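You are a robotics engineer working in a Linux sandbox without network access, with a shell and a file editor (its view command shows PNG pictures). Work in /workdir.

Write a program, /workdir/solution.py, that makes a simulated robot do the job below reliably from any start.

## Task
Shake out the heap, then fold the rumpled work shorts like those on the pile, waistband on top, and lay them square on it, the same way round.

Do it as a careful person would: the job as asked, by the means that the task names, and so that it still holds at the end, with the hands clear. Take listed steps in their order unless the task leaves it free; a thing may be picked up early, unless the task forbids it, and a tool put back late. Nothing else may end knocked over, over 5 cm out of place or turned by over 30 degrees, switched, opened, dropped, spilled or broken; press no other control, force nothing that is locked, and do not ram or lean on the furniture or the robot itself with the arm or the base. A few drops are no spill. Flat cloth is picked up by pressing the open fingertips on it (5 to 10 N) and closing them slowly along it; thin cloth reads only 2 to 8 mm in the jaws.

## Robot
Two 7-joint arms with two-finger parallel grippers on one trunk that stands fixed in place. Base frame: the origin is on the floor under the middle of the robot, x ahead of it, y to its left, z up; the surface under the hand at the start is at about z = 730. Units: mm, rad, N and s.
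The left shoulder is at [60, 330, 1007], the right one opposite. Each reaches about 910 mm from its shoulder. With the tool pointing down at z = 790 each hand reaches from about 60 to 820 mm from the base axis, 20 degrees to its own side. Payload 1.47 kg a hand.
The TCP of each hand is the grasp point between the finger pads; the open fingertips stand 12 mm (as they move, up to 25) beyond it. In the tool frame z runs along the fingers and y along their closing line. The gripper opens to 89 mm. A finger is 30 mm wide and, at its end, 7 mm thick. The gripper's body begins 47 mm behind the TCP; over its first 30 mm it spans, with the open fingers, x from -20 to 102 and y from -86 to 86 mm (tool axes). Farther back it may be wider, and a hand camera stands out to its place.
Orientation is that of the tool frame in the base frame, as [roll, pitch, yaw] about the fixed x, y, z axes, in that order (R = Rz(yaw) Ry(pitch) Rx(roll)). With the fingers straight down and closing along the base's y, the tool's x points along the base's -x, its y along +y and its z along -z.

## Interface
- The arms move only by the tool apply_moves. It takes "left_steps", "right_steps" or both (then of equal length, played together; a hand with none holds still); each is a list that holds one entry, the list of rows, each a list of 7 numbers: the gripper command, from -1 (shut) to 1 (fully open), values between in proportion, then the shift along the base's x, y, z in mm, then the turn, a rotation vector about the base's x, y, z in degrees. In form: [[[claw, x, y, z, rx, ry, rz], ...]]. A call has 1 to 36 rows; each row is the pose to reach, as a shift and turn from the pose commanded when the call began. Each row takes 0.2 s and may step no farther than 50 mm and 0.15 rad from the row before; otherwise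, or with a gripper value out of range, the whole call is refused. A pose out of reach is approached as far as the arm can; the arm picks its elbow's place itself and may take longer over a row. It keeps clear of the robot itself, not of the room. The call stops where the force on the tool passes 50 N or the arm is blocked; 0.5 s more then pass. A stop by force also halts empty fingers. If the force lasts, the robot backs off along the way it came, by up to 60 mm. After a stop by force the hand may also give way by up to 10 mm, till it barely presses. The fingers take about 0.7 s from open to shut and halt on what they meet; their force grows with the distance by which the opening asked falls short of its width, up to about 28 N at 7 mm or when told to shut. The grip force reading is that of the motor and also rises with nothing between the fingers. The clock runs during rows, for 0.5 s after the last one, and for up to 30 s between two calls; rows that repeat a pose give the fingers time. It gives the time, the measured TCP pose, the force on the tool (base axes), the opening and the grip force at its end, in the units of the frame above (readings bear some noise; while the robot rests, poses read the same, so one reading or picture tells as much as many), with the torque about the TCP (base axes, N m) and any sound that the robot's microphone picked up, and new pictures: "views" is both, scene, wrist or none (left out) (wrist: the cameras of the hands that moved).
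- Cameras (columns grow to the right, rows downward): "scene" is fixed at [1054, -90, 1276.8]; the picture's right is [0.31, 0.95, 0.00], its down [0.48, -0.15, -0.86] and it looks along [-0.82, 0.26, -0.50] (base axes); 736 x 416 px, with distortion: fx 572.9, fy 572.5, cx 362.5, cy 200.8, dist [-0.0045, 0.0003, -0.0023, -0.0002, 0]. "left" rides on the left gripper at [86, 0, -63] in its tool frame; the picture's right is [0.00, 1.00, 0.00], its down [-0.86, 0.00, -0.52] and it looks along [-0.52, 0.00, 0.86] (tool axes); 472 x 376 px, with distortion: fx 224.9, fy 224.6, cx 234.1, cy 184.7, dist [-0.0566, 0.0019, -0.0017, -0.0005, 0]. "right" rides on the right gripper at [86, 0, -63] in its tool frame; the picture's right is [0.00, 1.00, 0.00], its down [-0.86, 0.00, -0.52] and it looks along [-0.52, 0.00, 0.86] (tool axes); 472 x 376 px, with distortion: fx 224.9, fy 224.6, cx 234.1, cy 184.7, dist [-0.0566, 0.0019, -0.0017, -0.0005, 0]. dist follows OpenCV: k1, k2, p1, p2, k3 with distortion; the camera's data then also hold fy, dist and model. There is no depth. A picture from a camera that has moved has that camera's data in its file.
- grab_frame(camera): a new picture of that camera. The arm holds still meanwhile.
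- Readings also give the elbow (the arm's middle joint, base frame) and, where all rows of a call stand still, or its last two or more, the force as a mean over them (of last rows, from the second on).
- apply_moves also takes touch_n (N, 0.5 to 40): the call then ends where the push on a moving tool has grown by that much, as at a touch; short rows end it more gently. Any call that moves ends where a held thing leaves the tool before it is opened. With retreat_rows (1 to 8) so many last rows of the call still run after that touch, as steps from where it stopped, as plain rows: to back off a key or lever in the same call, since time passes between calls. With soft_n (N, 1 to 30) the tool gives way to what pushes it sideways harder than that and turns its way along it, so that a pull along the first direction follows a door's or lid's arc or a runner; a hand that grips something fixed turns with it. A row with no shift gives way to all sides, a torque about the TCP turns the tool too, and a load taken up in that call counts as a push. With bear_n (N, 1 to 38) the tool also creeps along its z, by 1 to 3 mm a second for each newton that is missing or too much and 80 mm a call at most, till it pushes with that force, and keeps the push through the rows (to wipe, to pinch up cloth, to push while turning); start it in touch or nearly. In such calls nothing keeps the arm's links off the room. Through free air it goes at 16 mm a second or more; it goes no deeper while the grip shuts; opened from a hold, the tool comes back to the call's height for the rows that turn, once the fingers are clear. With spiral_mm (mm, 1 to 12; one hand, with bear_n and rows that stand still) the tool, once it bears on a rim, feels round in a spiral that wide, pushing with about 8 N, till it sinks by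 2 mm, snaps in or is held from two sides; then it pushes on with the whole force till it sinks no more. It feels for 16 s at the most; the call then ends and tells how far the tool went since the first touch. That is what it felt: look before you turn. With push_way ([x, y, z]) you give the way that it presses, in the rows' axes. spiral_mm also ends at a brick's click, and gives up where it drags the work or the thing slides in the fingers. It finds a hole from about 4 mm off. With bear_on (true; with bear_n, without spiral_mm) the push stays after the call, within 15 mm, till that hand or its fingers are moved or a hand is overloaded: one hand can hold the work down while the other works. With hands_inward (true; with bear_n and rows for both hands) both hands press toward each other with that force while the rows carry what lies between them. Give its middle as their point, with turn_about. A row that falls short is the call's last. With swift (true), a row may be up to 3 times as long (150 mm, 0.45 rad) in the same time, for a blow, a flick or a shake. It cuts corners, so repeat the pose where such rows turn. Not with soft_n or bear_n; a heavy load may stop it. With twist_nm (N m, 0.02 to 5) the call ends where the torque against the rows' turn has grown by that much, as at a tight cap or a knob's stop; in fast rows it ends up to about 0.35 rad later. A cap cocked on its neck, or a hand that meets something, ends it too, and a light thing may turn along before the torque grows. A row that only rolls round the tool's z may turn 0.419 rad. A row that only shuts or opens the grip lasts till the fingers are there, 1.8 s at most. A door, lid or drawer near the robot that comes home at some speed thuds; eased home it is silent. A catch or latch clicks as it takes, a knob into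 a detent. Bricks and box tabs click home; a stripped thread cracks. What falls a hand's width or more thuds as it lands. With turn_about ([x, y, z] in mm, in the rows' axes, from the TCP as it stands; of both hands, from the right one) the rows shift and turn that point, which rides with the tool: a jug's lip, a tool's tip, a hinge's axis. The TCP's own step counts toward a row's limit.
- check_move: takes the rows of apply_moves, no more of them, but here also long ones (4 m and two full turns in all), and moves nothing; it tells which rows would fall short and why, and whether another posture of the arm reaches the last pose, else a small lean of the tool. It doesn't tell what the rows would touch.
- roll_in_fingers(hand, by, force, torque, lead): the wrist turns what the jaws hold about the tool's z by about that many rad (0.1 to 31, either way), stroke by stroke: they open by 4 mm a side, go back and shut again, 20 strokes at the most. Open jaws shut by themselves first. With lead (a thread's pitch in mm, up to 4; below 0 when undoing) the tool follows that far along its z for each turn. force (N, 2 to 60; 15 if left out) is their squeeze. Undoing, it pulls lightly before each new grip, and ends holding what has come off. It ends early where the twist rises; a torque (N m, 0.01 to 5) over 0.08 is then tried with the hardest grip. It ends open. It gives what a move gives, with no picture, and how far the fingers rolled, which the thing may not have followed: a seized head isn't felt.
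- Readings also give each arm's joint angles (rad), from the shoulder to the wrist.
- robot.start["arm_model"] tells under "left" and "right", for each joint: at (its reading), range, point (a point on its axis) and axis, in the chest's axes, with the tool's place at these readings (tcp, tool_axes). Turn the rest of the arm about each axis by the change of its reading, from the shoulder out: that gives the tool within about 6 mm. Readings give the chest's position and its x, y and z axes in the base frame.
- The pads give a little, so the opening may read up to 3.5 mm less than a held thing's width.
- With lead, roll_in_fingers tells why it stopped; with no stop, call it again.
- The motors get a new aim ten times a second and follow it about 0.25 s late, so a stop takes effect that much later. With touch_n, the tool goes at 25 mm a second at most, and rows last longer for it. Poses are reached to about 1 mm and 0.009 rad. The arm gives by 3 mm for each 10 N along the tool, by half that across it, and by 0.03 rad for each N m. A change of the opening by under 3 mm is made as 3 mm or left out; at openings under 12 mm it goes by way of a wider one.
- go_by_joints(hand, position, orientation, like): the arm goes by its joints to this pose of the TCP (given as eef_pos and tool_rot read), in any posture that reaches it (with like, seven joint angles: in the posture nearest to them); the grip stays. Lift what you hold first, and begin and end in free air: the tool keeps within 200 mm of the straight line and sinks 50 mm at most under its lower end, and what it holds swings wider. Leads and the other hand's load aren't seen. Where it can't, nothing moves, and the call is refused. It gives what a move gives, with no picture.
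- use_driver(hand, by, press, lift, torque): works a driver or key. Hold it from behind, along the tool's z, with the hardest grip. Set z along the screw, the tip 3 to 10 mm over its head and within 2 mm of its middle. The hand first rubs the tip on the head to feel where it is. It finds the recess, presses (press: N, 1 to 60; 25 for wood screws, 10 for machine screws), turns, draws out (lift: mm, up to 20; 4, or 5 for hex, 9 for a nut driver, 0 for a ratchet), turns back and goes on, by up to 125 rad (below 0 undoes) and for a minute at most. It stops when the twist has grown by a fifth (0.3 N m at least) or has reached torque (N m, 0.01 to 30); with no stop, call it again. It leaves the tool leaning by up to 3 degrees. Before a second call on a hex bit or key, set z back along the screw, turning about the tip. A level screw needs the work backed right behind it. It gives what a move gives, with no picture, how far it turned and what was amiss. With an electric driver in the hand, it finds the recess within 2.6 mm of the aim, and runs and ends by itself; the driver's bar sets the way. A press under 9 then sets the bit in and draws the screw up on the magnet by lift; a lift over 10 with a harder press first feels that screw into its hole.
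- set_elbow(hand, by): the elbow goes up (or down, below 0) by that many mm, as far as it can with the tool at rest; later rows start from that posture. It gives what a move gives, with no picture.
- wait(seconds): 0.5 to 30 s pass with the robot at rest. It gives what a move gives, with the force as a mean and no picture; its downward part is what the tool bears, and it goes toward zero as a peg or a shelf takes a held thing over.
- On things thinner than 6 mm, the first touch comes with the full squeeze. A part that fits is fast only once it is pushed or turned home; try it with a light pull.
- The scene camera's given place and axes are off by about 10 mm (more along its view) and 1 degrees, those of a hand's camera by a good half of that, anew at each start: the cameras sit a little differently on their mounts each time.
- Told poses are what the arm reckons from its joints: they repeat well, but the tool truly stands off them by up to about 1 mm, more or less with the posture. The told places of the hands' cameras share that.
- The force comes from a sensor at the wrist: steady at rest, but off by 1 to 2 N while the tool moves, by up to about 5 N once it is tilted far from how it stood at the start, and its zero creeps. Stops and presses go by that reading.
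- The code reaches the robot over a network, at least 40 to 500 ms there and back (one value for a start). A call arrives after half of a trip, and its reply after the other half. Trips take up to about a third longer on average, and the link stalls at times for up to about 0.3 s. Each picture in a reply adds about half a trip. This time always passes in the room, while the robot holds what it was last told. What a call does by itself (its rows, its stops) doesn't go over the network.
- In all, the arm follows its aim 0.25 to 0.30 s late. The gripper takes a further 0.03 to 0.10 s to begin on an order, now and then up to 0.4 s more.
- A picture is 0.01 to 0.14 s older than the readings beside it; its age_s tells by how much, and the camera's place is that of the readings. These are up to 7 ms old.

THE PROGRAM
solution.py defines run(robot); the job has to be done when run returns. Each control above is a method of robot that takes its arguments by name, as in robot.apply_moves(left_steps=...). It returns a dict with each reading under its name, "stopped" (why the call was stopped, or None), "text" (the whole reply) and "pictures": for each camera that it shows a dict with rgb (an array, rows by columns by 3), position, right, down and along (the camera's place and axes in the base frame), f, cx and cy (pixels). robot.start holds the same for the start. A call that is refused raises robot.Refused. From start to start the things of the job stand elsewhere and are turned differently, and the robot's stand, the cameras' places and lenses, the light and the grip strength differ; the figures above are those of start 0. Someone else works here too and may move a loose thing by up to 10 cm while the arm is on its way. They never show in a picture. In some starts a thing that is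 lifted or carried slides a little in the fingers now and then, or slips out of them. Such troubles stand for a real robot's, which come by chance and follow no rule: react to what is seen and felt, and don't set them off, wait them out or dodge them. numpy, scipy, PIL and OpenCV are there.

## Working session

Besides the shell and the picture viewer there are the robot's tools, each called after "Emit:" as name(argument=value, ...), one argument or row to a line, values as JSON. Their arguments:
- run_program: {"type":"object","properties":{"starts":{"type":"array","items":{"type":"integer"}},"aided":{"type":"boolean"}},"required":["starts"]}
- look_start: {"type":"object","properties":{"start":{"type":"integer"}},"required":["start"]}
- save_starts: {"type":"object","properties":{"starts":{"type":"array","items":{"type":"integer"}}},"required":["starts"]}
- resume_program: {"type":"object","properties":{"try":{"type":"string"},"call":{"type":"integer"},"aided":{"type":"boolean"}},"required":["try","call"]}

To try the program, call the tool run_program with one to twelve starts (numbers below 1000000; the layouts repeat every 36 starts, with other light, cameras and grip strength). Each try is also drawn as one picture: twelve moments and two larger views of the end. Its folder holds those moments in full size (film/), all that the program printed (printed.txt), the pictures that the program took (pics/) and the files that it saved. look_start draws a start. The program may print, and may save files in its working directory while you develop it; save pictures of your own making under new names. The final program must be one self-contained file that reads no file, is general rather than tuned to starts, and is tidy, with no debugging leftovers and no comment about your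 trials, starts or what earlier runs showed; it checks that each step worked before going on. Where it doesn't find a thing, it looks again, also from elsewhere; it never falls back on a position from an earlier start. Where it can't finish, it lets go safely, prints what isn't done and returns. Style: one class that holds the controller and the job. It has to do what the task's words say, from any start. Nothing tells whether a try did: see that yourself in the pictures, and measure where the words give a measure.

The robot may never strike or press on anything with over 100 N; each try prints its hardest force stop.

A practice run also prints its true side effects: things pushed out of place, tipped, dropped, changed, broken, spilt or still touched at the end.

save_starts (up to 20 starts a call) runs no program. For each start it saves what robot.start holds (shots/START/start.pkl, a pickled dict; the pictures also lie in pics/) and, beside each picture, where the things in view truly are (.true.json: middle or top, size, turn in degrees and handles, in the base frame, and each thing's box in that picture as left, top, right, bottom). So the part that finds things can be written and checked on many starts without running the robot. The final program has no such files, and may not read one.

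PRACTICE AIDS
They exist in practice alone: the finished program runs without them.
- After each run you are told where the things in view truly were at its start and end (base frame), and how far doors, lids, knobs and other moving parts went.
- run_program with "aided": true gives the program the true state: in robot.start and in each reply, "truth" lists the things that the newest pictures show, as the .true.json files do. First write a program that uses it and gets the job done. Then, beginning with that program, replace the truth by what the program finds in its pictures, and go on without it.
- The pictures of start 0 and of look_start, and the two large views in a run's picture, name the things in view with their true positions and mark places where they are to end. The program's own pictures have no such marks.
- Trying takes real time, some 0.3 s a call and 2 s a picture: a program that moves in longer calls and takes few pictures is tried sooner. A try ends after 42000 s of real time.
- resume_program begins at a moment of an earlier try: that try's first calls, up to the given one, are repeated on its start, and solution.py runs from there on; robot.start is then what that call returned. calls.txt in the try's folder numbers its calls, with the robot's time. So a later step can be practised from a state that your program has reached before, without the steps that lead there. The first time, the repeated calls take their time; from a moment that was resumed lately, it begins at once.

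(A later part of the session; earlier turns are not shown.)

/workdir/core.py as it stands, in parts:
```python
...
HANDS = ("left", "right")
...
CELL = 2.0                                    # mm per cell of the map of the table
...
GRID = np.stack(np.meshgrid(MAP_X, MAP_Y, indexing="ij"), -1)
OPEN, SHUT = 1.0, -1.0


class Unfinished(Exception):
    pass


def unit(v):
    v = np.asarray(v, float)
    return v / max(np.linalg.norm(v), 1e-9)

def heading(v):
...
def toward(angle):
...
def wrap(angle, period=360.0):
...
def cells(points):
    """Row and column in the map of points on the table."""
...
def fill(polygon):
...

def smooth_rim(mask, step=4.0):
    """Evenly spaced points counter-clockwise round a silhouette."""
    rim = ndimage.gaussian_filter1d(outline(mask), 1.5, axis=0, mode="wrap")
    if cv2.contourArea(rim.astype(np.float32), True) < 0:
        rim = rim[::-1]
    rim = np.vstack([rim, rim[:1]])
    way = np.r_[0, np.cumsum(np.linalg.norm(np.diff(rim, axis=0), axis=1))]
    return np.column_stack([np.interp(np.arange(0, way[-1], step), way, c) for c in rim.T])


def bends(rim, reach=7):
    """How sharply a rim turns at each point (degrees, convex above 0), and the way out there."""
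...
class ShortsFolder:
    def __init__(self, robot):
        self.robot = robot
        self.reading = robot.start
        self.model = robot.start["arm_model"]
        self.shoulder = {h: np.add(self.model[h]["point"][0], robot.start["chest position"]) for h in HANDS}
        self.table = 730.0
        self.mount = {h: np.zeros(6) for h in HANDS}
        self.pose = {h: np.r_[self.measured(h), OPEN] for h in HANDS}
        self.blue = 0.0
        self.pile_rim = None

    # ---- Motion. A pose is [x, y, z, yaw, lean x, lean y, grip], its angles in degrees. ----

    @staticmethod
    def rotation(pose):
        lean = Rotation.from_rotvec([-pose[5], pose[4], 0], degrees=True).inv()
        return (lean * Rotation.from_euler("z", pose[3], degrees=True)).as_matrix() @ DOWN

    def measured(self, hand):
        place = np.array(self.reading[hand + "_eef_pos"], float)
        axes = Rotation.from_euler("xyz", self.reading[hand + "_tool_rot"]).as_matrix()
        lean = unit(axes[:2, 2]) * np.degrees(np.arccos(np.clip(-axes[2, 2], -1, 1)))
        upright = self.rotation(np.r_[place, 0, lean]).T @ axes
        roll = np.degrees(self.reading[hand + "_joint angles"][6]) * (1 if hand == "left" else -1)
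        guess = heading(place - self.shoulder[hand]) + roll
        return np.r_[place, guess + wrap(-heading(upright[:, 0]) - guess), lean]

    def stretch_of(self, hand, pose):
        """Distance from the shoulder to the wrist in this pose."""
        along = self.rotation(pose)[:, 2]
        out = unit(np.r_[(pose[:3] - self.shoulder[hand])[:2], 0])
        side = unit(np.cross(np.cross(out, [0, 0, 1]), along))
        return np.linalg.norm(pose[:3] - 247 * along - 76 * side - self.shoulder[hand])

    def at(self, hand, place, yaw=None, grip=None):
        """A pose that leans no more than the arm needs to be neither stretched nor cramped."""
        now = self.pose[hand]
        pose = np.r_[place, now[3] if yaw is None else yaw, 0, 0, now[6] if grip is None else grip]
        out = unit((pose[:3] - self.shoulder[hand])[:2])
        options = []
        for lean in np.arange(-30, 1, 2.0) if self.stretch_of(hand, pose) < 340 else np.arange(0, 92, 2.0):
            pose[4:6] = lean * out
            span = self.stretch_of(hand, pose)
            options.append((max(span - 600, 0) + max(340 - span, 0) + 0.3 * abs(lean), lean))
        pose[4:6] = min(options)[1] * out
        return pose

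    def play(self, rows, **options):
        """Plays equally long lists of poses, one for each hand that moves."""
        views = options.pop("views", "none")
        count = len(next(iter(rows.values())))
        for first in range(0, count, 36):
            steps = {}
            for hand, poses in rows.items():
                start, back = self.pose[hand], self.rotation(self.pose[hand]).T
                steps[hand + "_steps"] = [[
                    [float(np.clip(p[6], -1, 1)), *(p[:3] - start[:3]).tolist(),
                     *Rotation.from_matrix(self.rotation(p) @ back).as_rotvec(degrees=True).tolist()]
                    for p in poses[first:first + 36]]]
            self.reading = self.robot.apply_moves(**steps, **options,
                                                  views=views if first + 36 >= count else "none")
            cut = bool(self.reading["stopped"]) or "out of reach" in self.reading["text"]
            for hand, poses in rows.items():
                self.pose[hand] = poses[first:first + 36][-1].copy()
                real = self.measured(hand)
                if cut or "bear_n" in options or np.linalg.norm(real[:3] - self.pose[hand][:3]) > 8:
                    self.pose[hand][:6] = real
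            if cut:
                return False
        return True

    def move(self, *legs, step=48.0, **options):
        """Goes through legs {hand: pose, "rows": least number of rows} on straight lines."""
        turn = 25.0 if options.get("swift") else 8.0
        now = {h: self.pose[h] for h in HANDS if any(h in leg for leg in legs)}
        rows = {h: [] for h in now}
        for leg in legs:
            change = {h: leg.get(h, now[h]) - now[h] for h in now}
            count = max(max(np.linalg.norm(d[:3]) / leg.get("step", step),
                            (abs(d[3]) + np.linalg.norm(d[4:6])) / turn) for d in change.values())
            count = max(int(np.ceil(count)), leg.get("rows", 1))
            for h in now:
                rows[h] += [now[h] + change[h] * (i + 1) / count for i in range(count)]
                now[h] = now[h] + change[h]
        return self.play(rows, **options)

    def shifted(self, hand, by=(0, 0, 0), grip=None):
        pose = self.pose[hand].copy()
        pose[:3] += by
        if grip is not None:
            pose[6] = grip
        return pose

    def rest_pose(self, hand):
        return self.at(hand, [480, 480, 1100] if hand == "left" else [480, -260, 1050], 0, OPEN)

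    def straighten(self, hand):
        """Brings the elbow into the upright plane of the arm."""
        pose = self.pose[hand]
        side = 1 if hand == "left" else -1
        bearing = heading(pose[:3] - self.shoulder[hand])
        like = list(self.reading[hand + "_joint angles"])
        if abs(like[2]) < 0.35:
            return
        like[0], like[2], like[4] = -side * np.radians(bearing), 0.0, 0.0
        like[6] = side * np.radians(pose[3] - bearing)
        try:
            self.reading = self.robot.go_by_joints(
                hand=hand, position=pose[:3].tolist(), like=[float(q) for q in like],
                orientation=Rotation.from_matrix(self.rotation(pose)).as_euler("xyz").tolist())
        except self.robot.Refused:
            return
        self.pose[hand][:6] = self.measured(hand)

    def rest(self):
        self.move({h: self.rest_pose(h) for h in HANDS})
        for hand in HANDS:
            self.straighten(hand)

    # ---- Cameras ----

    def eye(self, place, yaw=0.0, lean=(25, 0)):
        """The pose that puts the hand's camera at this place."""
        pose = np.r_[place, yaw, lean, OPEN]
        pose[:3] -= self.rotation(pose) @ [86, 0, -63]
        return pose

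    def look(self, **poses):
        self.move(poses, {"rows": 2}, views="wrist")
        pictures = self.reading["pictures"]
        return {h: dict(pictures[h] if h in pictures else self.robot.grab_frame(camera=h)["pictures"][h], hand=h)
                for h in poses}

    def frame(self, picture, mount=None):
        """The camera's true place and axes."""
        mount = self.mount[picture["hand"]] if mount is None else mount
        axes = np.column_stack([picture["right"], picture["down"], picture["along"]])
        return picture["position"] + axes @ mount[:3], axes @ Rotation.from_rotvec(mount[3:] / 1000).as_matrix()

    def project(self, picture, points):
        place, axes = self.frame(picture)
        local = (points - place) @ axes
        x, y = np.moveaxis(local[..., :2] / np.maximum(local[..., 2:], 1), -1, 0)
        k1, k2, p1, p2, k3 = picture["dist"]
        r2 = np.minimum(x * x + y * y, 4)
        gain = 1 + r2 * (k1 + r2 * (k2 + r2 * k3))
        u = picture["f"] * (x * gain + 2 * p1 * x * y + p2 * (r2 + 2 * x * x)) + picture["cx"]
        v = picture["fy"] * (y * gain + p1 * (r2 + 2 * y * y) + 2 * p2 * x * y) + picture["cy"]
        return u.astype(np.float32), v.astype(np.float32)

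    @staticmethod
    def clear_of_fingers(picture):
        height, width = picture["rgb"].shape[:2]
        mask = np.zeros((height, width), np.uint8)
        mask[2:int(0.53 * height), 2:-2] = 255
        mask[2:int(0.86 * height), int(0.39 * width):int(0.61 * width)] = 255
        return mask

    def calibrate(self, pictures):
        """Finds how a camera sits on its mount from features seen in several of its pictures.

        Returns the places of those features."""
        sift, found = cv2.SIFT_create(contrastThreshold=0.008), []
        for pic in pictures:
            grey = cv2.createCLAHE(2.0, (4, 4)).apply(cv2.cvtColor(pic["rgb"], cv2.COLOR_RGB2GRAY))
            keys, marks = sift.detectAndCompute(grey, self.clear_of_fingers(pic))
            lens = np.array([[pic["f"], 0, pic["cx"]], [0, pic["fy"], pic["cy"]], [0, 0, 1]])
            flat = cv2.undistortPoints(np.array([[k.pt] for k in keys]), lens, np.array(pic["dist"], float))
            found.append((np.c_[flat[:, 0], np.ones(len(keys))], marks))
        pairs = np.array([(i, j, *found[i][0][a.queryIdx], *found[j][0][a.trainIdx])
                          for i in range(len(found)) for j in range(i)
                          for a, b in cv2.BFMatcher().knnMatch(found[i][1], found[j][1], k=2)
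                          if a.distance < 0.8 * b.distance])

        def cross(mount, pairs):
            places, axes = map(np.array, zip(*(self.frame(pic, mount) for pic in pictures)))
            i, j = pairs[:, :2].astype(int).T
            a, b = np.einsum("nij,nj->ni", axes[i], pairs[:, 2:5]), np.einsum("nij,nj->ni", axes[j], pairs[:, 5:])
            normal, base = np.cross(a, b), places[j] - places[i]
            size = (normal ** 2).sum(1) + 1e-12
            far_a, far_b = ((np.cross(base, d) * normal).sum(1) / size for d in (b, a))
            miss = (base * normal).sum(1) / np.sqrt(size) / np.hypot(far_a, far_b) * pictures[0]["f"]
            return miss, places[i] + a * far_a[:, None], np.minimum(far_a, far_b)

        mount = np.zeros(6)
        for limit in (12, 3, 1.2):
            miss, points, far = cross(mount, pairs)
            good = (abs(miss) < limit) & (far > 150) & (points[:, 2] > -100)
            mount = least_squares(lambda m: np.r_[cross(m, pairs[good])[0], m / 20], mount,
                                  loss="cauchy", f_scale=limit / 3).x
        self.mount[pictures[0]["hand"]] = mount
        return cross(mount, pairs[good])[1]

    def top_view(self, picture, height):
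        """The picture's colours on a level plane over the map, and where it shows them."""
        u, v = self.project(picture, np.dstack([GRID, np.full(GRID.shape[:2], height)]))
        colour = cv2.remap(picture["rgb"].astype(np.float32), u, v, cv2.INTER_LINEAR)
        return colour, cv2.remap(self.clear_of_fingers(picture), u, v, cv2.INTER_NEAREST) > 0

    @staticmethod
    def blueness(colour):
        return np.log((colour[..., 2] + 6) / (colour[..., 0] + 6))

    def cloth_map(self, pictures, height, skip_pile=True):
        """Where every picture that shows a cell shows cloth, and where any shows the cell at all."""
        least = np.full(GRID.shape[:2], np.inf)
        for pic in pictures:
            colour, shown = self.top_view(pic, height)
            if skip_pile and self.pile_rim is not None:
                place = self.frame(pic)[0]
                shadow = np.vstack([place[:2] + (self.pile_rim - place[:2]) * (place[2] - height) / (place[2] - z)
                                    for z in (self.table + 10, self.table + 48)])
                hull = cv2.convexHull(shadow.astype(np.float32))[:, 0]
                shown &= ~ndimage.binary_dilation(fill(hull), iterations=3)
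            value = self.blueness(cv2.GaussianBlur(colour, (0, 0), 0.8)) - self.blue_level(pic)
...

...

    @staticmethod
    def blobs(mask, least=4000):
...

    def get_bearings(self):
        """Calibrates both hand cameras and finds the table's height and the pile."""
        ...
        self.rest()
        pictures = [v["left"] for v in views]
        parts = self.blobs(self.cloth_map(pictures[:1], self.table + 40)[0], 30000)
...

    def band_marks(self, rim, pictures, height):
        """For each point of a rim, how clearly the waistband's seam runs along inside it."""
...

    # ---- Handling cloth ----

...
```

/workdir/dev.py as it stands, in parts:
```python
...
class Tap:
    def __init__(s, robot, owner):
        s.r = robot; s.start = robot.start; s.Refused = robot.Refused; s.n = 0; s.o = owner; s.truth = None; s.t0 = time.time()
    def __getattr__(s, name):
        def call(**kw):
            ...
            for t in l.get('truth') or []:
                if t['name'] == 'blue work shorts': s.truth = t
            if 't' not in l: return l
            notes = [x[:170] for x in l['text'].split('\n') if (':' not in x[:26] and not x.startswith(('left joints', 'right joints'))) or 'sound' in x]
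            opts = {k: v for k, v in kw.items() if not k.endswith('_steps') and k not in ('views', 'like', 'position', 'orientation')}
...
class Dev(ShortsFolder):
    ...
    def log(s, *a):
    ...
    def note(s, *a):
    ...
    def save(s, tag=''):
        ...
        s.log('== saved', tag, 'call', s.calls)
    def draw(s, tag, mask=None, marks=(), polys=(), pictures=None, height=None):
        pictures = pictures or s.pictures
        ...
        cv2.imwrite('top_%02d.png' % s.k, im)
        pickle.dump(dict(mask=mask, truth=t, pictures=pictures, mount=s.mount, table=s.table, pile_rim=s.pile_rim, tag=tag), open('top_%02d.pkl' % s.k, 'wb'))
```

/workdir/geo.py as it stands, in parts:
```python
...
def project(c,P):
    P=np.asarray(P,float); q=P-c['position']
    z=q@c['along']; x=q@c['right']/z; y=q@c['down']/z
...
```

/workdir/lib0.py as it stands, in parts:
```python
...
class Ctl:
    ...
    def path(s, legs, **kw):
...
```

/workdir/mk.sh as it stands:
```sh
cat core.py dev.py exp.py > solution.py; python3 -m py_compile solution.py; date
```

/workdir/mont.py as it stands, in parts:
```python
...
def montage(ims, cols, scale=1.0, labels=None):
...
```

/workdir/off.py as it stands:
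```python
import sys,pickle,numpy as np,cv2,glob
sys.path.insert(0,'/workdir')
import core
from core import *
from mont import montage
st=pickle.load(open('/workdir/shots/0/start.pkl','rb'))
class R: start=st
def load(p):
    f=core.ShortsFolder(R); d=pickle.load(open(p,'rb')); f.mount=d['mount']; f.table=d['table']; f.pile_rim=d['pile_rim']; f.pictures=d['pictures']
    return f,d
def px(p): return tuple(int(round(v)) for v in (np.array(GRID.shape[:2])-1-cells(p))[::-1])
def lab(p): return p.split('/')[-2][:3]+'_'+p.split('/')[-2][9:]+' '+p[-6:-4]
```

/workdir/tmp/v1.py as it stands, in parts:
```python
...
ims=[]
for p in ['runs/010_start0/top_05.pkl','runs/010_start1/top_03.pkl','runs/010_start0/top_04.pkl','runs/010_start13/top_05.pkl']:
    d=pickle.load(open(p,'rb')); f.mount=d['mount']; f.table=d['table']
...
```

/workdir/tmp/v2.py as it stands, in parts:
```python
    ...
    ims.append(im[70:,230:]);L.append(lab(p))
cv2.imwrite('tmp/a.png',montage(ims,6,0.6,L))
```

View /workdir/runs/011_start11/film.png

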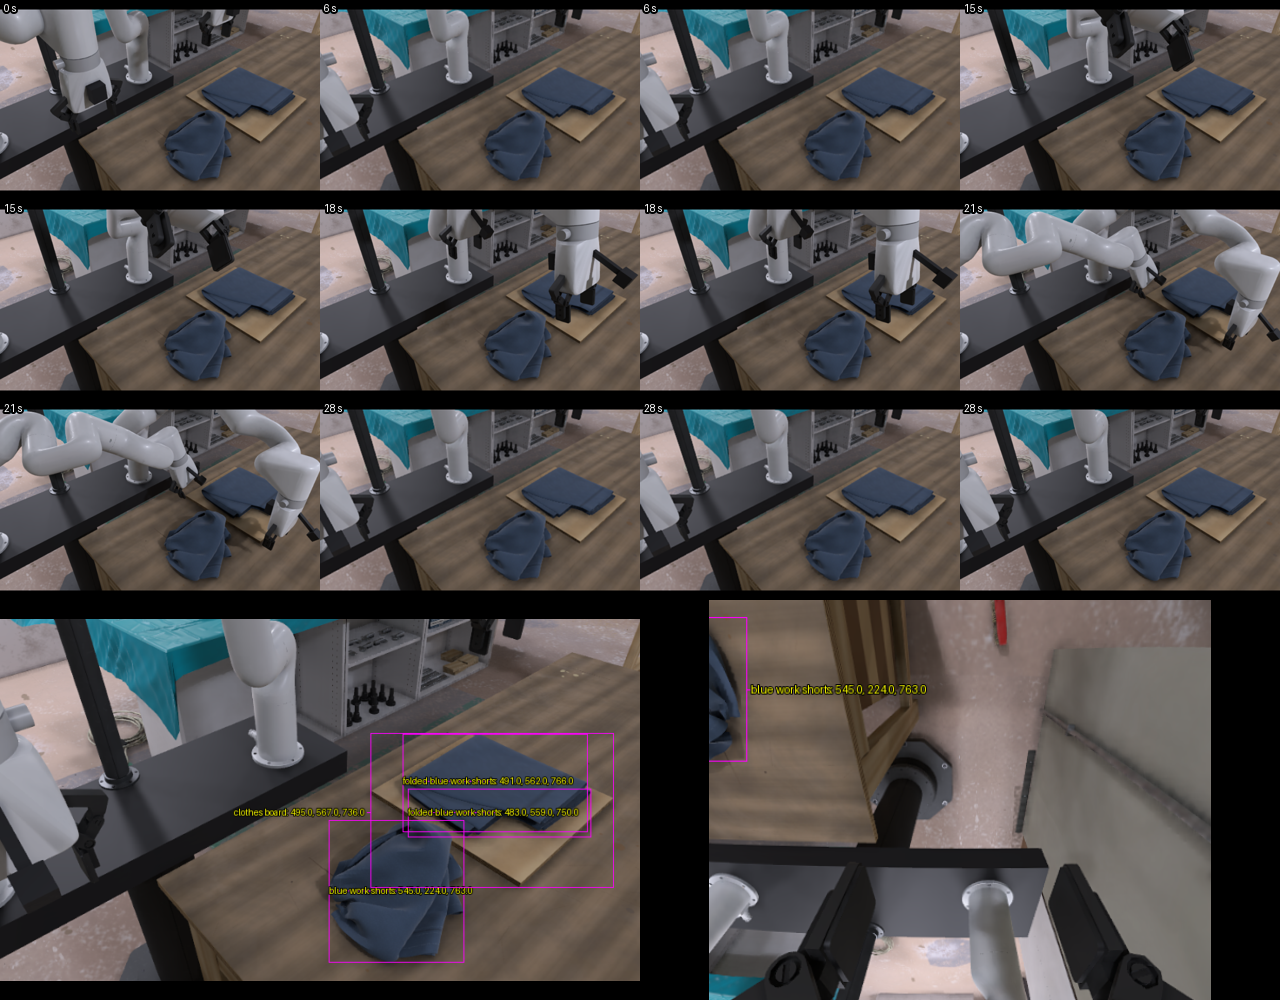

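```bash
cd /workdir && cat > tmp/v3.py <<'E'
import sys; sys.path.insert(0,'/workdir')
from off import *
import geo,json
ims=[]
for run in ['010_start0','010_start10','010_start13']:
    f,d=load(f'runs/{run}/top_01.pkl')
    js=sorted(glob.glob(f'runs/{run}/pics/*_left.json'))
    pics=[dict(geo.load(j),hand='left') for j in js[1:5]]
    tr=None
    for l in open(f'runs/{run}/printed.txt'): pass
    print(run,[ (j[-14:]) for j in js[1:5]], os.path.exists(js[1].replace('.json','.true.json')) if (os:=__import__('os')) else 0)
    for pic in (pics[0],pics[3]):
        c=GRID[fill(d['pile_rim'])].mean(0)
        X,Y=np.meshgrid(np.arange(220,-220,-1.)+round(c[0],-1),np.arange(220,-220,-1.)+round(c[1],-1),indexing='ij')
        u,v=f.project(pic,np.dstack([X,Y,np.full(X.shape,770.)]))
        im=cv2.remap(pic['rgb'],u,v,cv2.INTER_CUBIC)[...,::-1].astype(np.float32)
        ims.append(np.clip(im*1.6,0,255).astype(np.uint8)); print(X[0,0],Y[0,0],pic['position'])
cv2.imwrite('tmp/a.png',montage(ims[::2]+ims[1::2],3))
E
python3 tmp/v3.py; cat runs/010_start10/printed.txt | head -20; head -5 runs/010_start10/calls.txt
```

```text
010_start0 ['/005_left.json', '/006_left.json', '/008_left.json', '/009_left.json'] False
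770.0 890.0 [ 559.9  620.4 1181.1]
770.0 890.0 [ 700.3  520.  1100.8]
010_start10 ['/007_left.json', '/008_left.json', '/010_left.json', '/012_left.json'] False
740.0 850.0 [ 559.3  620.8 1180.8]
740.0 850.0 [ 700.3  520.9 1100.6]
010_start13 ['/006_left.json', '/008_left.json', '/009_left.json', '/011_left.json'] False
760.0 870.0 [ 561.4  620.2 1180.9]
760.0 870.0 [ 701.1  519.7 1100.6]
table 730.4503189110817 /workdir/runs/010_start10 True
pinched True 6.3
pinched True 466 7.2 4.5
pinched True 197 6.3 10.8
gap 203
pinched True 288 11.1 11.1
gap 342
real 1757
1 1.8 s apply_moves
2 7.5 s apply_moves
3 11.1 s go_by_joints
4 12.8 s go_by_joints
5 15.5 s apply_moves
```

View /workdir/tmp/a.png

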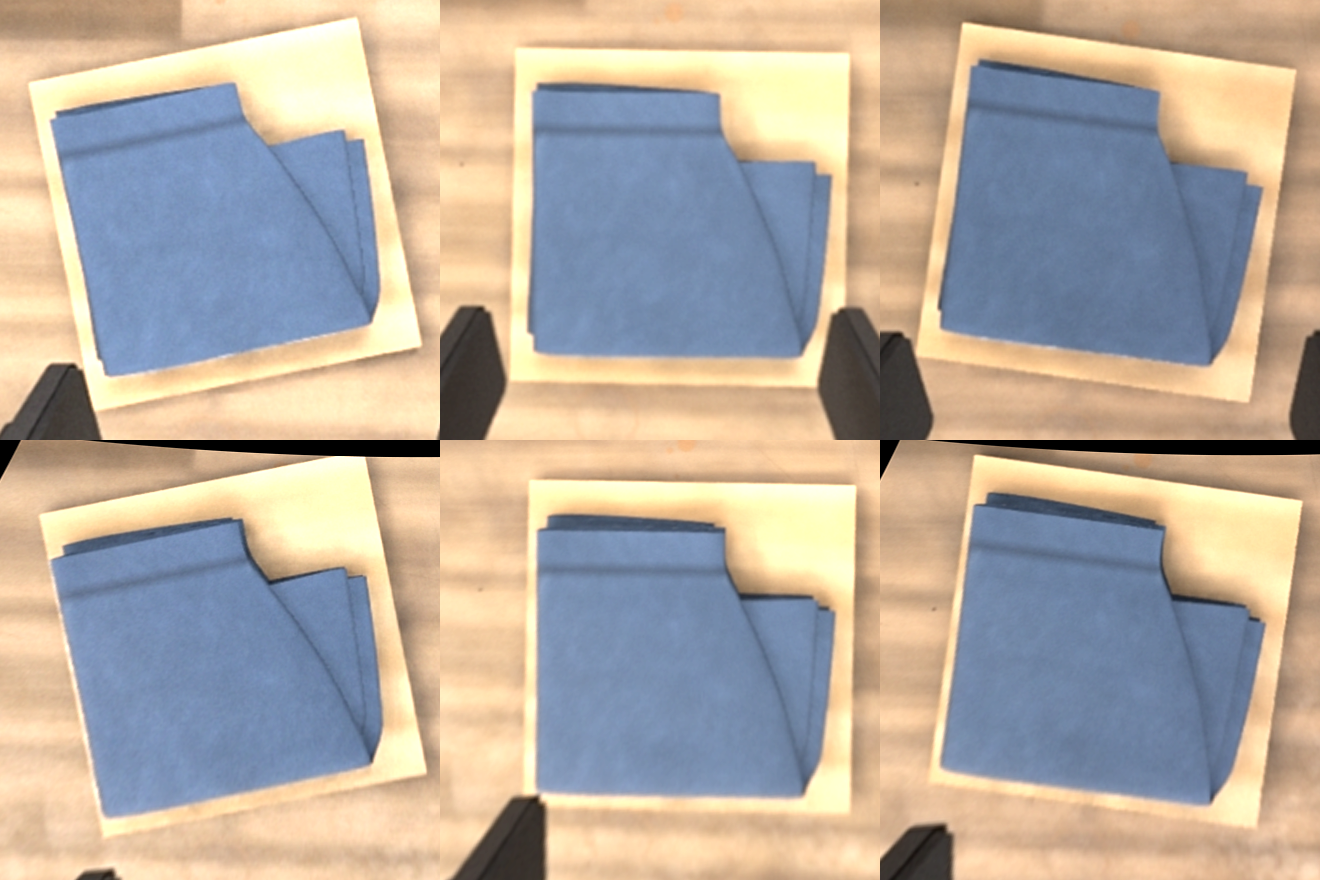

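```bash
cd /workdir && python3 - <<'E'
s=open('core.py').read()
s=s.replace('''OPEN, SHUT = 1.0, -1.0
''','''OPEN, SHUT = 1.0, -1.0
TABLE_NEAR, TABLE_RIGHT = 225.0, -75.0
# Outlines in mm. HALF and FLAT: x from the waist's edge (0) to the hems, y from the centre line.
HALF = np.array([(0, 0), (0, 190), (-40, 191), (-70, 205), (-150, 240), (-270, 278), (-370, 293), (-470, 297),
                 (-470, 75), (-268, 0)], float) * [1, -1]
FLAT = np.vstack([HALF[1:], HALF[-2:0:-1] * [1, -1]])
# PACKET: from the middle of folded shorts, x toward the waistband and y toward the centre fold.
PACKET = np.array([(135, 153), (133, -35), (93, -37), (64, -53), (64, -129), (52, -131), (52, -146), (-25, -142),
                   (-105, -129), (-133, -116), (-133, 153)], float)
''')
s=s.replace('''def smooth_rim(''','''def placed(points, place):
    """Points of an outline on the table; place is [x, y, turn in degrees]."""
    c, s = toward(place[2])
    return np.asarray(points, float) @ [[c, s], [-s, c]] + place[:2]


def spaced(polygon, step):
    polygon = np.vstack([polygon, polygon[:1]])
    way = np.r_[0, np.cumsum(np.linalg.norm(np.diff(polygon, axis=0), axis=1))]
    return np.column_stack([np.interp(np.arange(0, way[-1], step), way, c) for c in polygon.T])


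def distance_to(mask):
    """A function that gives how far points lie outside a silhouette (below 0 inside)."""
    field = (ndimage.distance_transform_edt(~mask) - ndimage.distance_transform_edt(mask)) * CELL
    field -= np.sign(field) * CELL / 2
    return lambda points: ndimage.map_coordinates(field, cells(np.atleast_2d(points)).T, order=1, mode="nearest")


def fit(shape, mask, turns):
    """Lays an outline on a silhouette; returns its place and how far its points lie outside."""
    points, distance, middle = spaced(shape, 10), distance_to(mask), GRID[mask].mean(0)
    tries = [least_squares(lambda place: distance(placed(points, place)),
                           np.r_[middle - placed(points.mean(0), [0, 0, turn]), turn],
                           loss="cauchy", f_scale=5, x_scale=[1, 1, 0.25], diff_step=None) for turn in turns]
    best = min(tries, key=lambda result: result.cost)
    return best.x, best.fun


def smooth_rim(''')
s=s.replace('''        rim = rim[::-1]
    rim = np.vstack([rim, rim[:1]])
    way = np.r_[0, np.cumsum(np.linalg.norm(np.diff(rim, axis=0), axis=1))]
    return np.column_stack([np.interp(np.arange(0, way[-1], step), way, c) for c in rim.T])
''','''        rim = rim[::-1]
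    return spaced(rim, step)
''')
s=s.replace('''        self.blue = 0.0
        self.pile_rim = None
''','''        self.pile = None
        self.pile_rim = None
        self.held = []
''')
a=s.index('    def stretch_of'); b=s.index('    def play(')
s=s[:a]+'''    def wrist_of(self, hand, pose):
        along = self.rotation(pose)[:, 2]
        out = unit(np.r_[(pose[:3] - self.shoulder[hand])[:2], 0])
        return pose[:3] - 247 * along - 76 * unit(np.cross(np.cross(out, [0, 0, 1]), along))

    def stretch_of(self, hand, pose):
        return np.linalg.norm(self.wrist_of(hand, pose) - self.shoulder[hand])

    def clearance(self, poses):
        """The least gap between the two arms, each taken as a chain of balls."""
        balls = []
        for hand, pose in poses.items():
            shoulder, wrist, axes = self.shoulder[hand], self.wrist_of(hand, pose), self.rotation(pose)
            span, way = min(np.linalg.norm(wrist - shoulder), 648), unit(wrist - shoulder)
            ahead = (298 ** 2 - 351 ** 2 + span ** 2) / (2 * span)
            elbow = shoulder + ahead * way + np.sqrt(298 ** 2 - ahead ** 2) * unit([0, 0, 1] - way[2] * way)
            chain = np.vstack([np.linspace(a, b, 6) for a, b in (
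                (shoulder, elbow), (elbow, wrist), (pose[:3] - 247 * axes[:, 2], pose[:3] - 120 * axes[:, 2]))])
            hand_balls = pose[:3] + np.array([(0, 45, -65), (0, -45, -65), (100, 0, -75)]) @ axes.T
            balls.append((np.vstack([chain, hand_balls]), np.r_[np.full(len(chain), 62), 45, 45, 45]))
        (a, size_a), (b, size_b) = balls
        return (np.linalg.norm(a[:, None] - b, axis=2) - size_a[:, None] - size_b).min()

    def at(self, hand, place, yaw=None, grip=None, way=None):
        """A pose that leans (along way, else along the arm) no more than the arm needs to reach it with ease."""
        now = self.pose[hand]
        pose = np.r_[place, now[3] if yaw is None else yaw, 0, 0, now[6] if grip is None else grip]
        out = unit((pose[:3] - self.shoulder[hand])[:2]) if way is None else way
        options = []
        for lean in np.arange(-30, 1, 2.0) if self.stretch_of(hand, pose) < 340 else np.arange(0, 92, 2.0):
            pose[4:6] = lean * out
            span = self.stretch_of(hand, pose)
            options.append((max(span - 615, 0) + max(340 - span, 0) + 0.3 * abs(lean), lean))
        pose[4:6] = min(options)[1] * out
        return pose

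'''+s[b:]
a=s.index('        pictures = [v["left"] for v in views]'); b=s.index('    def band_marks')
s=s[:a]+'''        self.find_pile()

    def find_pile(self):
        """Finds where the folded shorts lie and how they are turned."""
        self.pile_rim = None
        middle = np.array([540.0, 620.0]) if self.pile is None else self.pile[:2]
        self.pictures = [self.look(left=self.eye([*(middle + shift), self.table + 450], 0, lean))["left"]
                         for shift, lean in (((0, 40), (22, 0)), ((110, -60), (8, 10)))]
        parts = self.blobs(self.cloth_map(self.pictures, self.table + 38)[0], 30000)
        if not parts:
            raise Unfinished("the pile is not to be seen")
        mask = max(parts, key=lambda part: GRID[part][:, 1].mean())
        self.pile, misfit = fit(PACKET, mask, range(-45, 46, 15))
        self.pile_rim = placed(PACKET, self.pile)
        return mask, misfit

    def floor(self, point):
        """The height of what lies under the cloth at this point: table, board or pile."""
        u, v = placed(point - self.pile[:2], [0, 0, -self.pile[2]])
        if abs(u) < 160 and abs(v) < 180:
            return self.table + 44
        return self.table + (12 if max(abs(u - 4), abs(v - 5)) < 215 else 0)

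    def survey(self):
        """Looks at the free part of the table from above and returns the shorts' silhouette."""
        self.move({h: self.at(h, np.r_[self.pose[h][:2], max(self.pose[h][2], 960)]) for h in HANDS})
        self.move({"right": self.rest_pose("right")})
        self.straighten("right")
        self.pictures = [self.look(left=self.eye(place, 0, lean))["left"] for place, lean in (
            ([620, 160, 1230], (22, -5)), ([420, 160, 1230], (10, -5)))]
        self.straighten("left")
        mask, self.seen = self.cloth_map(self.pictures, self.table + 6)
        parts = self.blobs(mask, 12000)
        if not parts:
            raise Unfinished("the shorts are not to be seen on the table")
        return parts[0]

'''+s[b:]
a=s.index('    # ---- Handling cloth'); 
s=s[:a]+'''    @staticmethod
    def tips(rim):
        """Indices of a rim's convex corners."""
        turn = bends(rim)[0]
        return np.flatnonzero((turn > 30) & (turn == ndimage.maximum_filter1d(turn, 13, mode="wrap")))

    def waistband(self, mask):
        """The longest stretch of the rim that is waistband, and whether it is all of it."""
        rim = smooth_rim(mask)
        marked = self.band_marks(rim, self.pictures, self.table + 8) > 0.035
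        tips, turn, options = self.tips(rim), bends(rim)[0], []
        for first in tips:
            for last in tips:
                run = np.arange(first, first + (last - first) % len(rim) + 1) % len(rim)
                if 45 < len(run) < 108 and marked[run].mean() > 0.5:
                    whole = 345 < np.linalg.norm(rim[first] - rim[last]) < 410 and min(turn[first], turn[last]) > 45
                    options.append((whole, marked[run].sum() - 0.6 * (~marked[run]).sum(), rim[run]))
        if not options:
            return None, False
        whole, _, band = max(options, key=lambda option: option[:2])
        return band, whole

    @staticmethod
    def corner(mask, near, radius=45.0):
        """The silhouette's sharpest corner close to a point, as the crossing of its two edges."""
        rim = smooth_rim(mask)
        gap, turn = np.linalg.norm(rim - near, axis=1), bends(rim)[0]
        index = np.argmax(np.where(gap < gap.min() + radius, turn - 0.5 * gap, -np.inf))
        edges = [rim[(index + side * np.arange(3, 10)) % len(rim)] for side in (-1, 1)]
        ways = np.column_stack([unit(edge[0] - edge[-1]) for edge in edges])
        if abs(np.linalg.det(ways)) < 0.6:
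            return rim[index]
        reach = np.linalg.solve(ways * [1, -1], edges[1].mean(0) - edges[0].mean(0))[0]
        return edges[0].mean(0) + reach * ways[:, 0]

    # ---- Handling cloth ----

    def on_table(self, point):
        return point[0] > TABLE_NEAR + 20 and point[1] > TABLE_RIGHT + 20 and self.floor(point) < self.table + 20

    def pinch_pose(self, hand, point, yaws, slack=60):
        """A pose over a point with both fingertips level, as near one of the yaws as the arm can; and its cost."""
        bearing = heading(point - self.shoulder[hand][:2])
        options = [(1e4, None)]
        for off in np.arange(-slack, slack + 1, 7.5):
            for yaw in np.add(yaws, off):
                for lean in np.arange(-35, 36, 5.0) if abs(yaw - bearing) < 150 else ():
                    pose = self.tip_at(np.r_[point, 0, yaw, lean * toward(yaw), OPEN], point, self.floor(point))
                    span = self.stretch_of(hand, pose)
                    if span < 640:
                        options.append((0.5 * abs(off) + 0.6 * abs(lean) + 0.05 * abs(yaw - bearing)
                                        + max(span - 625, 0) + 0.5 * max(320 - span, 0), pose))
        return min(options, key=lambda option: option[0])[::-1]

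    def tip_at(self, pose, point, height):
        """The pose, moved so that the shut fingertips' lower edge is at this point and height."""
        pose = pose.copy()
        axes = self.rotation(pose)
        pose[:3] = np.r_[point, height + 10 * abs(axes[2, 0])] - 22 * axes[:, 2]
        return pose

    def pinch(self, poses, opening=60.0, clear=100.0, press=7.0):
        """Presses the open fingers on the cloth at these poses, shuts them and lifts a little."""
        def over(height):
            return {h: np.r_[p[:2], p[2] + height, p[3:6], opening / 44.5 - 1] for h, p in poses.items()}
        high = {h: self.at(h, p[:3] + [0, 0, 60], p[3], p[6]) for h, p in over(clear).items()}
        self.move(high, over(clear))
        if self.move(over(14)):
            self.move({h: self.shifted(h) for h in poses}, {"rows": 2}, bear_n=press)
            self.move(dict({h: self.shifted(h, grip=SHUT) for h in poses}, rows=5), bear_n=press)
            self.move({h: self.shifted(h, (0, 0, 25)) for h in poses}, views="wrist")
            if self.holds(*poses):
                return True
        self.let_go(poses)
        return False

    def holds(self, *hands):
        return all(self.pose[h][6] == SHUT and self.reading[h + "_width"] > 0.8 for h in hands)

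    def let_go(self, hands, away=(0, 0, 0)):
        self.move(dict({h: self.shifted(h, grip=0.0) for h in hands}, rows=2), {"rows": 1},
                  {h: self.shifted(h, np.add(away, (0, 0, 30)), 0.0) for h in hands},
                  {h: self.at(h, self.pose[h][:3] + away + (0, 0, 120), grip=0.0) for h in hands})

    def shake(self, hands):
        """Shakes what the hands hold up and down and to and fro."""
        legs = [{h: self.shifted(h, by) for h in hands}
                for by in ((0, 0, -110), (0, 0, 0), (0, 0, -110), (0, 0, 0), (60, 0, -20), (-30, 0, 0), (0, 0, 0))]
        self.move(*legs, {"rows": 2}, step=140, swift=True)

    def carry(self, *stations, step=48.0, way=None, **options):
        """Moves through stations {hand: (place, yaw)}, leaning the hands on the way as their reach asks."""
        now = {h: self.pose[h][:4] for h in stations[0]}
        legs = []
        for station in stations:
            goal = {h: np.r_[place, now[h][3] if yaw is None else yaw] for h, (place, yaw) in station.items()}
            count = int(np.ceil(max(np.linalg.norm((goal[h] - now[h])[:3]) for h in now) / (2.9 * step) + 1e-6))
            for i in range(count):
                between = {h: now[h] + (goal[h] - now[h]) * (i + 1) / count for h in now}
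                legs.append({h: self.at(h, p[:3], p[3], way=way) for h, p in between.items()})
            now = goal
        return self.move(*legs, step=step, **options)

    # ---- Shaking out ----

    def tip_grips(self, mask):
        """Places to pinch at the silhouette's corners: (point, direction out of the cloth, sharpness)."""
        rim = smooth_rim(mask)
        turn, out = bends(rim)
        grips = []
        for index in self.tips(rim):
            for inset in (22, 35, 50, 70):
                point = rim[index] - inset * out[index]
                if self.on_table(point):
                    grips.append((point, heading(out[index]), turn[index] - 1.5 * (inset - 22)))
                    break
        return grips

    def hang_by_one(self, mask):
        """Lifts the shorts by one corner, shakes them and lays them out at length."""
        middle, options = GRID[mask].mean(0), []
        for point, out, sharpness in self.tip_grips(mask):
            pose, cost = self.pinch_pose("left", point, out + 180 * np.arange(-2, 3))
            options.append((cost - np.linalg.norm(point - middle) - 0.2 * sharpness, pose))
        if not options or min(cost for cost, _ in options) > 1e3:
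            raise Unfinished("the shorts lie out of reach")
        pose = min(options, key=lambda option: option[0])[1]
        self.mark("one", mask, [pose])
        if not self.pinch({"left": pose}, 70, 140):
            return False
        self.carry({"left": ([*pose[:2], self.table + 220], None)}, {"left": ([600, 150, self.table + 670], 0)})
        self.shake(["left"])
        self.carry({"left": ([780, 130, self.table + 630], None)}, {"left": ([300, 130, self.table + 50], None)})
        self.held = []
        self.let_go(["left"])
        return True

    def plan_pair(self, points, outs=None):
        """Gives each hand one of two points. With no ways out, the jaws close across the line between them."""
        options = [(1e3, None, None)]
        for order in ((0, 1), (1, 0)):
            swing = wrap(90 - heading(points[order[0]] - points[order[1]]))
            poses, cost = {}, 0.5 * abs(swing)
            for hand, i in zip(HANDS, order):
                yaws = [90 - swing] if outs is None else outs[i] + 180 * np.arange(-2, 3)
                poses[hand], price = self.pinch_pose(hand, points[i], yaws)
                cost += price
            if cost < 1e3 and abs(swing) < 125 and self.clearance(poses) > 25:
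                options.append((cost, poses, swing))
        return min(options, key=lambda option: option[0])

    def lift_pair(self, poses, swing, gap, taut):
        """Takes the shorts up with both hands, side by side, and shakes them. Returns the hands' gap."""
        if not self.pinch(poses):
            return None
        yaws = {h: np.clip(poses[h][3] + swing, -110, 135) for h in HANDS}
        first = np.linalg.norm((poses["left"] - poses["right"])[:2])
        middle = (poses["left"] + poses["right"])[:2] / 2
        stations = []
        for part in (0.0, 0.33, 0.67, 1.0):
            half = toward(90 - swing * (1 - part)) * (first + (min(gap, first) - first) * part) / 2
            centre = middle + (np.array([560, 160]) - middle) * part
            stations.append({h: ([*(centre + side * half), self.table + 170 + 430 * part],
                                 poses[h][3] + (yaws[h] - poses[h][3]) * part) for h, side in zip(HANDS, (1, -1))})
        self.carry(*stations)
        gap = min(gap, first)
        if taut:
            self.move({h: self.shifted(h, [0, side * (taut - gap) / 2, 0]) for h, side in zip(HANDS, (1, -1))},
                      touch_n=2.5)
            gap = self.pose["left"][1] - self.pose["right"][1] - 6
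            self.move({h: self.shifted(h, [0, -3 * side, 0]) for h, side in zip(HANDS, (1, -1))})
        self.shake(HANDS)
        return gap

    def lay_toward_robot(self, gap):
        middle = np.clip((TABLE_RIGHT + self.pile_rim[:, 1].min()) / 2, 150, 200)
        self.carry(*({h: ([x, middle + side * gap / 2, self.table + z], None) for h, side in zip(HANDS, (1, -1))}
                     for x, z in ((790, 570), (300, 45))))
        self.held = [self.pose[h][:2] for h in HANDS]
        self.let_go(HANDS)

    def lay_sideways(self, gap):
        """Lays shorts that hang by the waist's corners across the table, the waist to the left."""
        board = placed([(184, -175), (-176, -175)], self.pile)
        edge = np.linspace(*board)
        end = np.clip(edge[(edge[:, 0] > 300) & (edge[:, 0] < 750), 1].min() - 40, 345, 400)
        yaws = {h: self.pose[h][3] for h in HANDS}

        def station(y, z, swing=90):
            return {h: ([*(np.array([525, y]) + side * gap / 2 * toward(90 - swing)), self.table + z],
                        yaws[h] - swing) for h, side in zip(HANDS, (1, -1))}
        self.carry(station(80, 570, 30), station(-20, 550, 60), station(-110, 530), views="scene")
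        self.carry(station(-70, 450), station(end - 60, 70), station(end, 35), views="both")
        self.held = []
        self.let_go(HANDS, (0, 15, 0))

    def spread(self, mask):
        """One round of shaking out. Returns True if it ended with the shorts laid by the waist's corners."""
        band, whole = self.waistband(mask)
        if band is not None:
            along = np.gradient(ndimage.gaussian_filter1d(band, 5, axis=0, mode="nearest"), axis=0)
            inside = band + 20 * np.array([unit([-a[1], a[0]]) for a in along])
            usable = [i for i in range(5, len(band) - 5) if self.on_table(inside[i])]
            if len(usable) > 45:
                whole &= usable[0] < 11 and usable[-1] > len(band) - 12
                points = inside[[usable[0], usable[-1]]]
                _, poses, swing = self.plan_pair(points)
                if poses:
                    self.mark("waist %s" % whole, mask, poses.values(), [band])
                    gap = self.lift_pair(poses, swing, 380, 380 if whole else 0)
                    if gap is None:
                        return False
                    if whole and self.holds(*HANDS):
                        self.lay_sideways(gap)
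                        return True
                    self.lay_toward_robot(gap)
                    return False
        grips = self.tip_grips(mask)
        pairs = []
        for i, a in enumerate(grips):
            for b in grips[:i]:
                again = bool(self.held) and all(min(np.linalg.norm(g[0] - h) for h in self.held) < 70 for g in (a, b))
                length = np.linalg.norm(a[0] - b[0])
                if length > 330:
                    pairs.append((length + min(a[2], 100) + min(b[2], 100) - 250 * again, a, b))
        for _, a, b in sorted(pairs, key=lambda pair: -pair[0])[:4]:
            _, poses, swing = self.plan_pair([a[0], b[0]], [a[1], b[1]])
            if poses:
                self.mark("pair", mask, poses.values())
                gap = self.lift_pair(poses, swing, 430, 0)
                if gap is not None:
                    self.lay_toward_robot(gap)
                return False
        self.hang_by_one(mask)
        return False

    def mark(self, *args):
        pass
'''
open('core.py','w').write(s)
s=open('dev.py').read()
s=s.replace('''    def draw(s''','''    def mark(s, tag, mask, poses=(), polys=()):
        s.draw(tag, mask, [p[:2] for p in poses], polys); s.log('==', tag, [np.round(p).astype(int).tolist() for p in poses])
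    def draw(s''')
s=s.replace('''pile_rim=s.pile_rim, tag=tag)''','''pile_rim=s.pile_rim, tag=tag, pile=s.pile, held=s.held, true_pile=s.robot.pile)''')
s=s.replace("s.truth = None;","s.truth = None; s.pile = None;")
s=s.replace('''s.truth = t
''','''s.truth = t
                if t['name'].startswith('folded') and t['centre'][2] > 759: s.pile = t
''')
open('dev.py','w').write(s)
E
cat > exp.py <<'E'

def half_fold(s, mask):
    place, misfit = fit(FLAT, mask, [90])
    s.note('flat fit', place.round(1), np.percentile(abs(misfit), [50, 90, 100]).round(1))
    far = {h: s.corner(mask, placed(p, place)) for h, p in zip(HANDS, (HALF[1], HALF[7]))}
    near = {h: s.corner(mask, placed(p*[1, -1], place)) for h, p in zip(HANDS, (HALF[1], HALF[7]))}
    s.log('corners', far, near)
    if np.percentile(abs(misfit), 80) > 35: return False
    poses, start, end = {}, {}, {}
    seam = unit(far['left']-far['right']); mirror = unit(near['left']-near['right'])
    for h, side in zip(HANDS, (-1, 1)):
        k = 22
        while not s.on_table(far[h]+side*k*seam+[0, -10]) and k < 100: k += 5
        start[h] = far[h]+side*k*seam+20*np.array([-seam[1], seam[0]])
        end[h] = near[h]+side*k*mirror-20*np.array([-mirror[1], mirror[0]])
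        poses[h], c = s.pinch_pose(h, start[h], [90])
        if poses[h] is None: return False
    s.mark('half fold', mask, list(poses.values())+list(end.values()), [placed(FLAT, place)])
    if not s.pinch(poses): return False
    st = []
    for part, rise in ((0.12, 0.3), (0.5, 0.8), (0.85, 0.38), (1, 0)):
        st.append({h: ([*(start[h]+(end[h]-start[h])*part), s.table+40+rise*np.linalg.norm(end[h]-start[h])/2], poses[h][3]+(180-2*poses[h][3])*part*0.7) for h in HANDS})
    s.carry(*st[:2], views='scene')
    s.carry(*st[2:], views='both')
    s.let_go(HANDS, (-10, 0, 0))
    return True

def drape(s, mask, variant):
    place, misfit = fit(HALF*[1, -1], mask, [90])
    s.note('half fit', place.round(1), np.percentile(abs(misfit), [50, 90, 100]).round(1))
    g = 125
    point = placed([-16, g], place)
    pose, c = s.pinch_pose('left', point, [place[2]-90], 0)
    s.mark('half', mask, [pose], [placed(HALF*[1, -1], place)])
    if not s.pinch({'left': pose}, 70, press=10): return False
    s.carry({'left': ([*placed([-250, g], place), s.table+530], None)}, views='both')
    way = toward(s.pile[2]); yaw = 90+s.pile[2]
    def st(u, h): return {'left': ([*placed([u, 153-g], s.pile), s.table+44+22+h], yaw)}
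    s.carry({'left': ([600, 330, s.table+540], 45)}, st(175, 475), way=way)
    s.carry(st(175, 410), way=way, views='both')
    s.carry(st(-70, 385), way=way, views='both', step=35)
    s.carry(st(-170, 240), way=way, views='both', step=35)
    s.carry(st(-110, 225), st(60, 80), st(115, 25), way=way, views='both', step=35)
    s.let_go(['left'], (*(15*way), 0))
    return True

def final(s):
    pile = s.pile.copy()
    s.pictures = [s.look(left=s.eye([*(pile[:2]+shift), s.table+z], 0, lean))['left'] for shift, lean, z in (((0, 0), (22, 0), 450), ((110, -60), (8, 10), 400))]
    s.draw('final', None, [], [placed(PACKET, pile)], height=s.table+52)
    s.rest()

def run(robot):
    s = Dev(robot)
    n = int(os.getcwd().split('start')[-1])
    s.get_bearings(); s.note('table %.1f' % s.table, s.pile.round(1), s.robot.pile and (s.robot.pile['centre'], s.robot.pile['yaw']))
    s.draw('pile', None, [], [placed(PACKET, s.pile)], height=s.table+38)
    m = s.survey()
    for k in range(6):
        laid = s.spread(m)
        m = s.survey(); s.save()
        if laid and half_fold(s, m):
            m = s.survey(); s.save()
            if drape(s, m, n): final(s)
            break
    else: s.draw('end', m)
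    s.note('real', round(time.time()-s.robot.t0))
E
sh mk.sh
cat > tmp/v4.py <<'E'
import sys; sys.path.insert(0,'/workdir')
from off import *
import time
class Stop(Exception): pass
ims=[];L=[]
for p in sorted(glob.glob('runs/010*/top_0[1-5].pkl')):
    f,d=load(p); im=cv2.imread(p[:-3]+'png')
    f.pile=fit(PACKET,fill(d['pile_rim']),range(-45,46,15))[0]; f.held=[]
    def mark(tag,mask,poses=(),polys=()):
        for q in poses:
            cv2.circle(im,px(q[:2]),7,(0,255,255),2); cv2.line(im,px(q[:2]+30*toward(q[3]+90)),px(q[:2]-30*toward(q[3]+90)),(0,255,255),2); cv2.line(im,px(q[:2]),px(q[:2]+60*toward(q[3])),(255,255,255),1)
        for b in polys: cv2.polylines(im,[np.array([px(q) for q in b])],False,(0,0,255),2)
        L.append(lab(p)+' '+tag); raise Stop
    f.mark=mark; t=time.time()
    try: f.spread(d['mask'])
    except Stop: pass
    ims.append(im[70:,230:])
    if p.endswith('01.pkl'): print(p,f.pile.round(1))
print(time.time()-t)
cv2.imwrite('tmp/a.png',montage(ims,6,0.6,L))
E
python3 tmp/v4.py
```

```text
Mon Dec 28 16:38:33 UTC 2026
runs/010_start0/top_01.pkl [552.4 661.7  11.5]
runs/010_start1/top_01.pkl [494.8 677.3  21.9]
runs/010_start10/top_01.pkl [517.3 606.   -1.1]
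runs/010_start13/top_01.pkl [542.5 641.8  -7.8]
runs/010_start2/top_01.pkl [484.8 616.9   7.1]
runs/010_start7/top_01.pkl [523.8 679.2 -20.4]
0.08256101608276367
```

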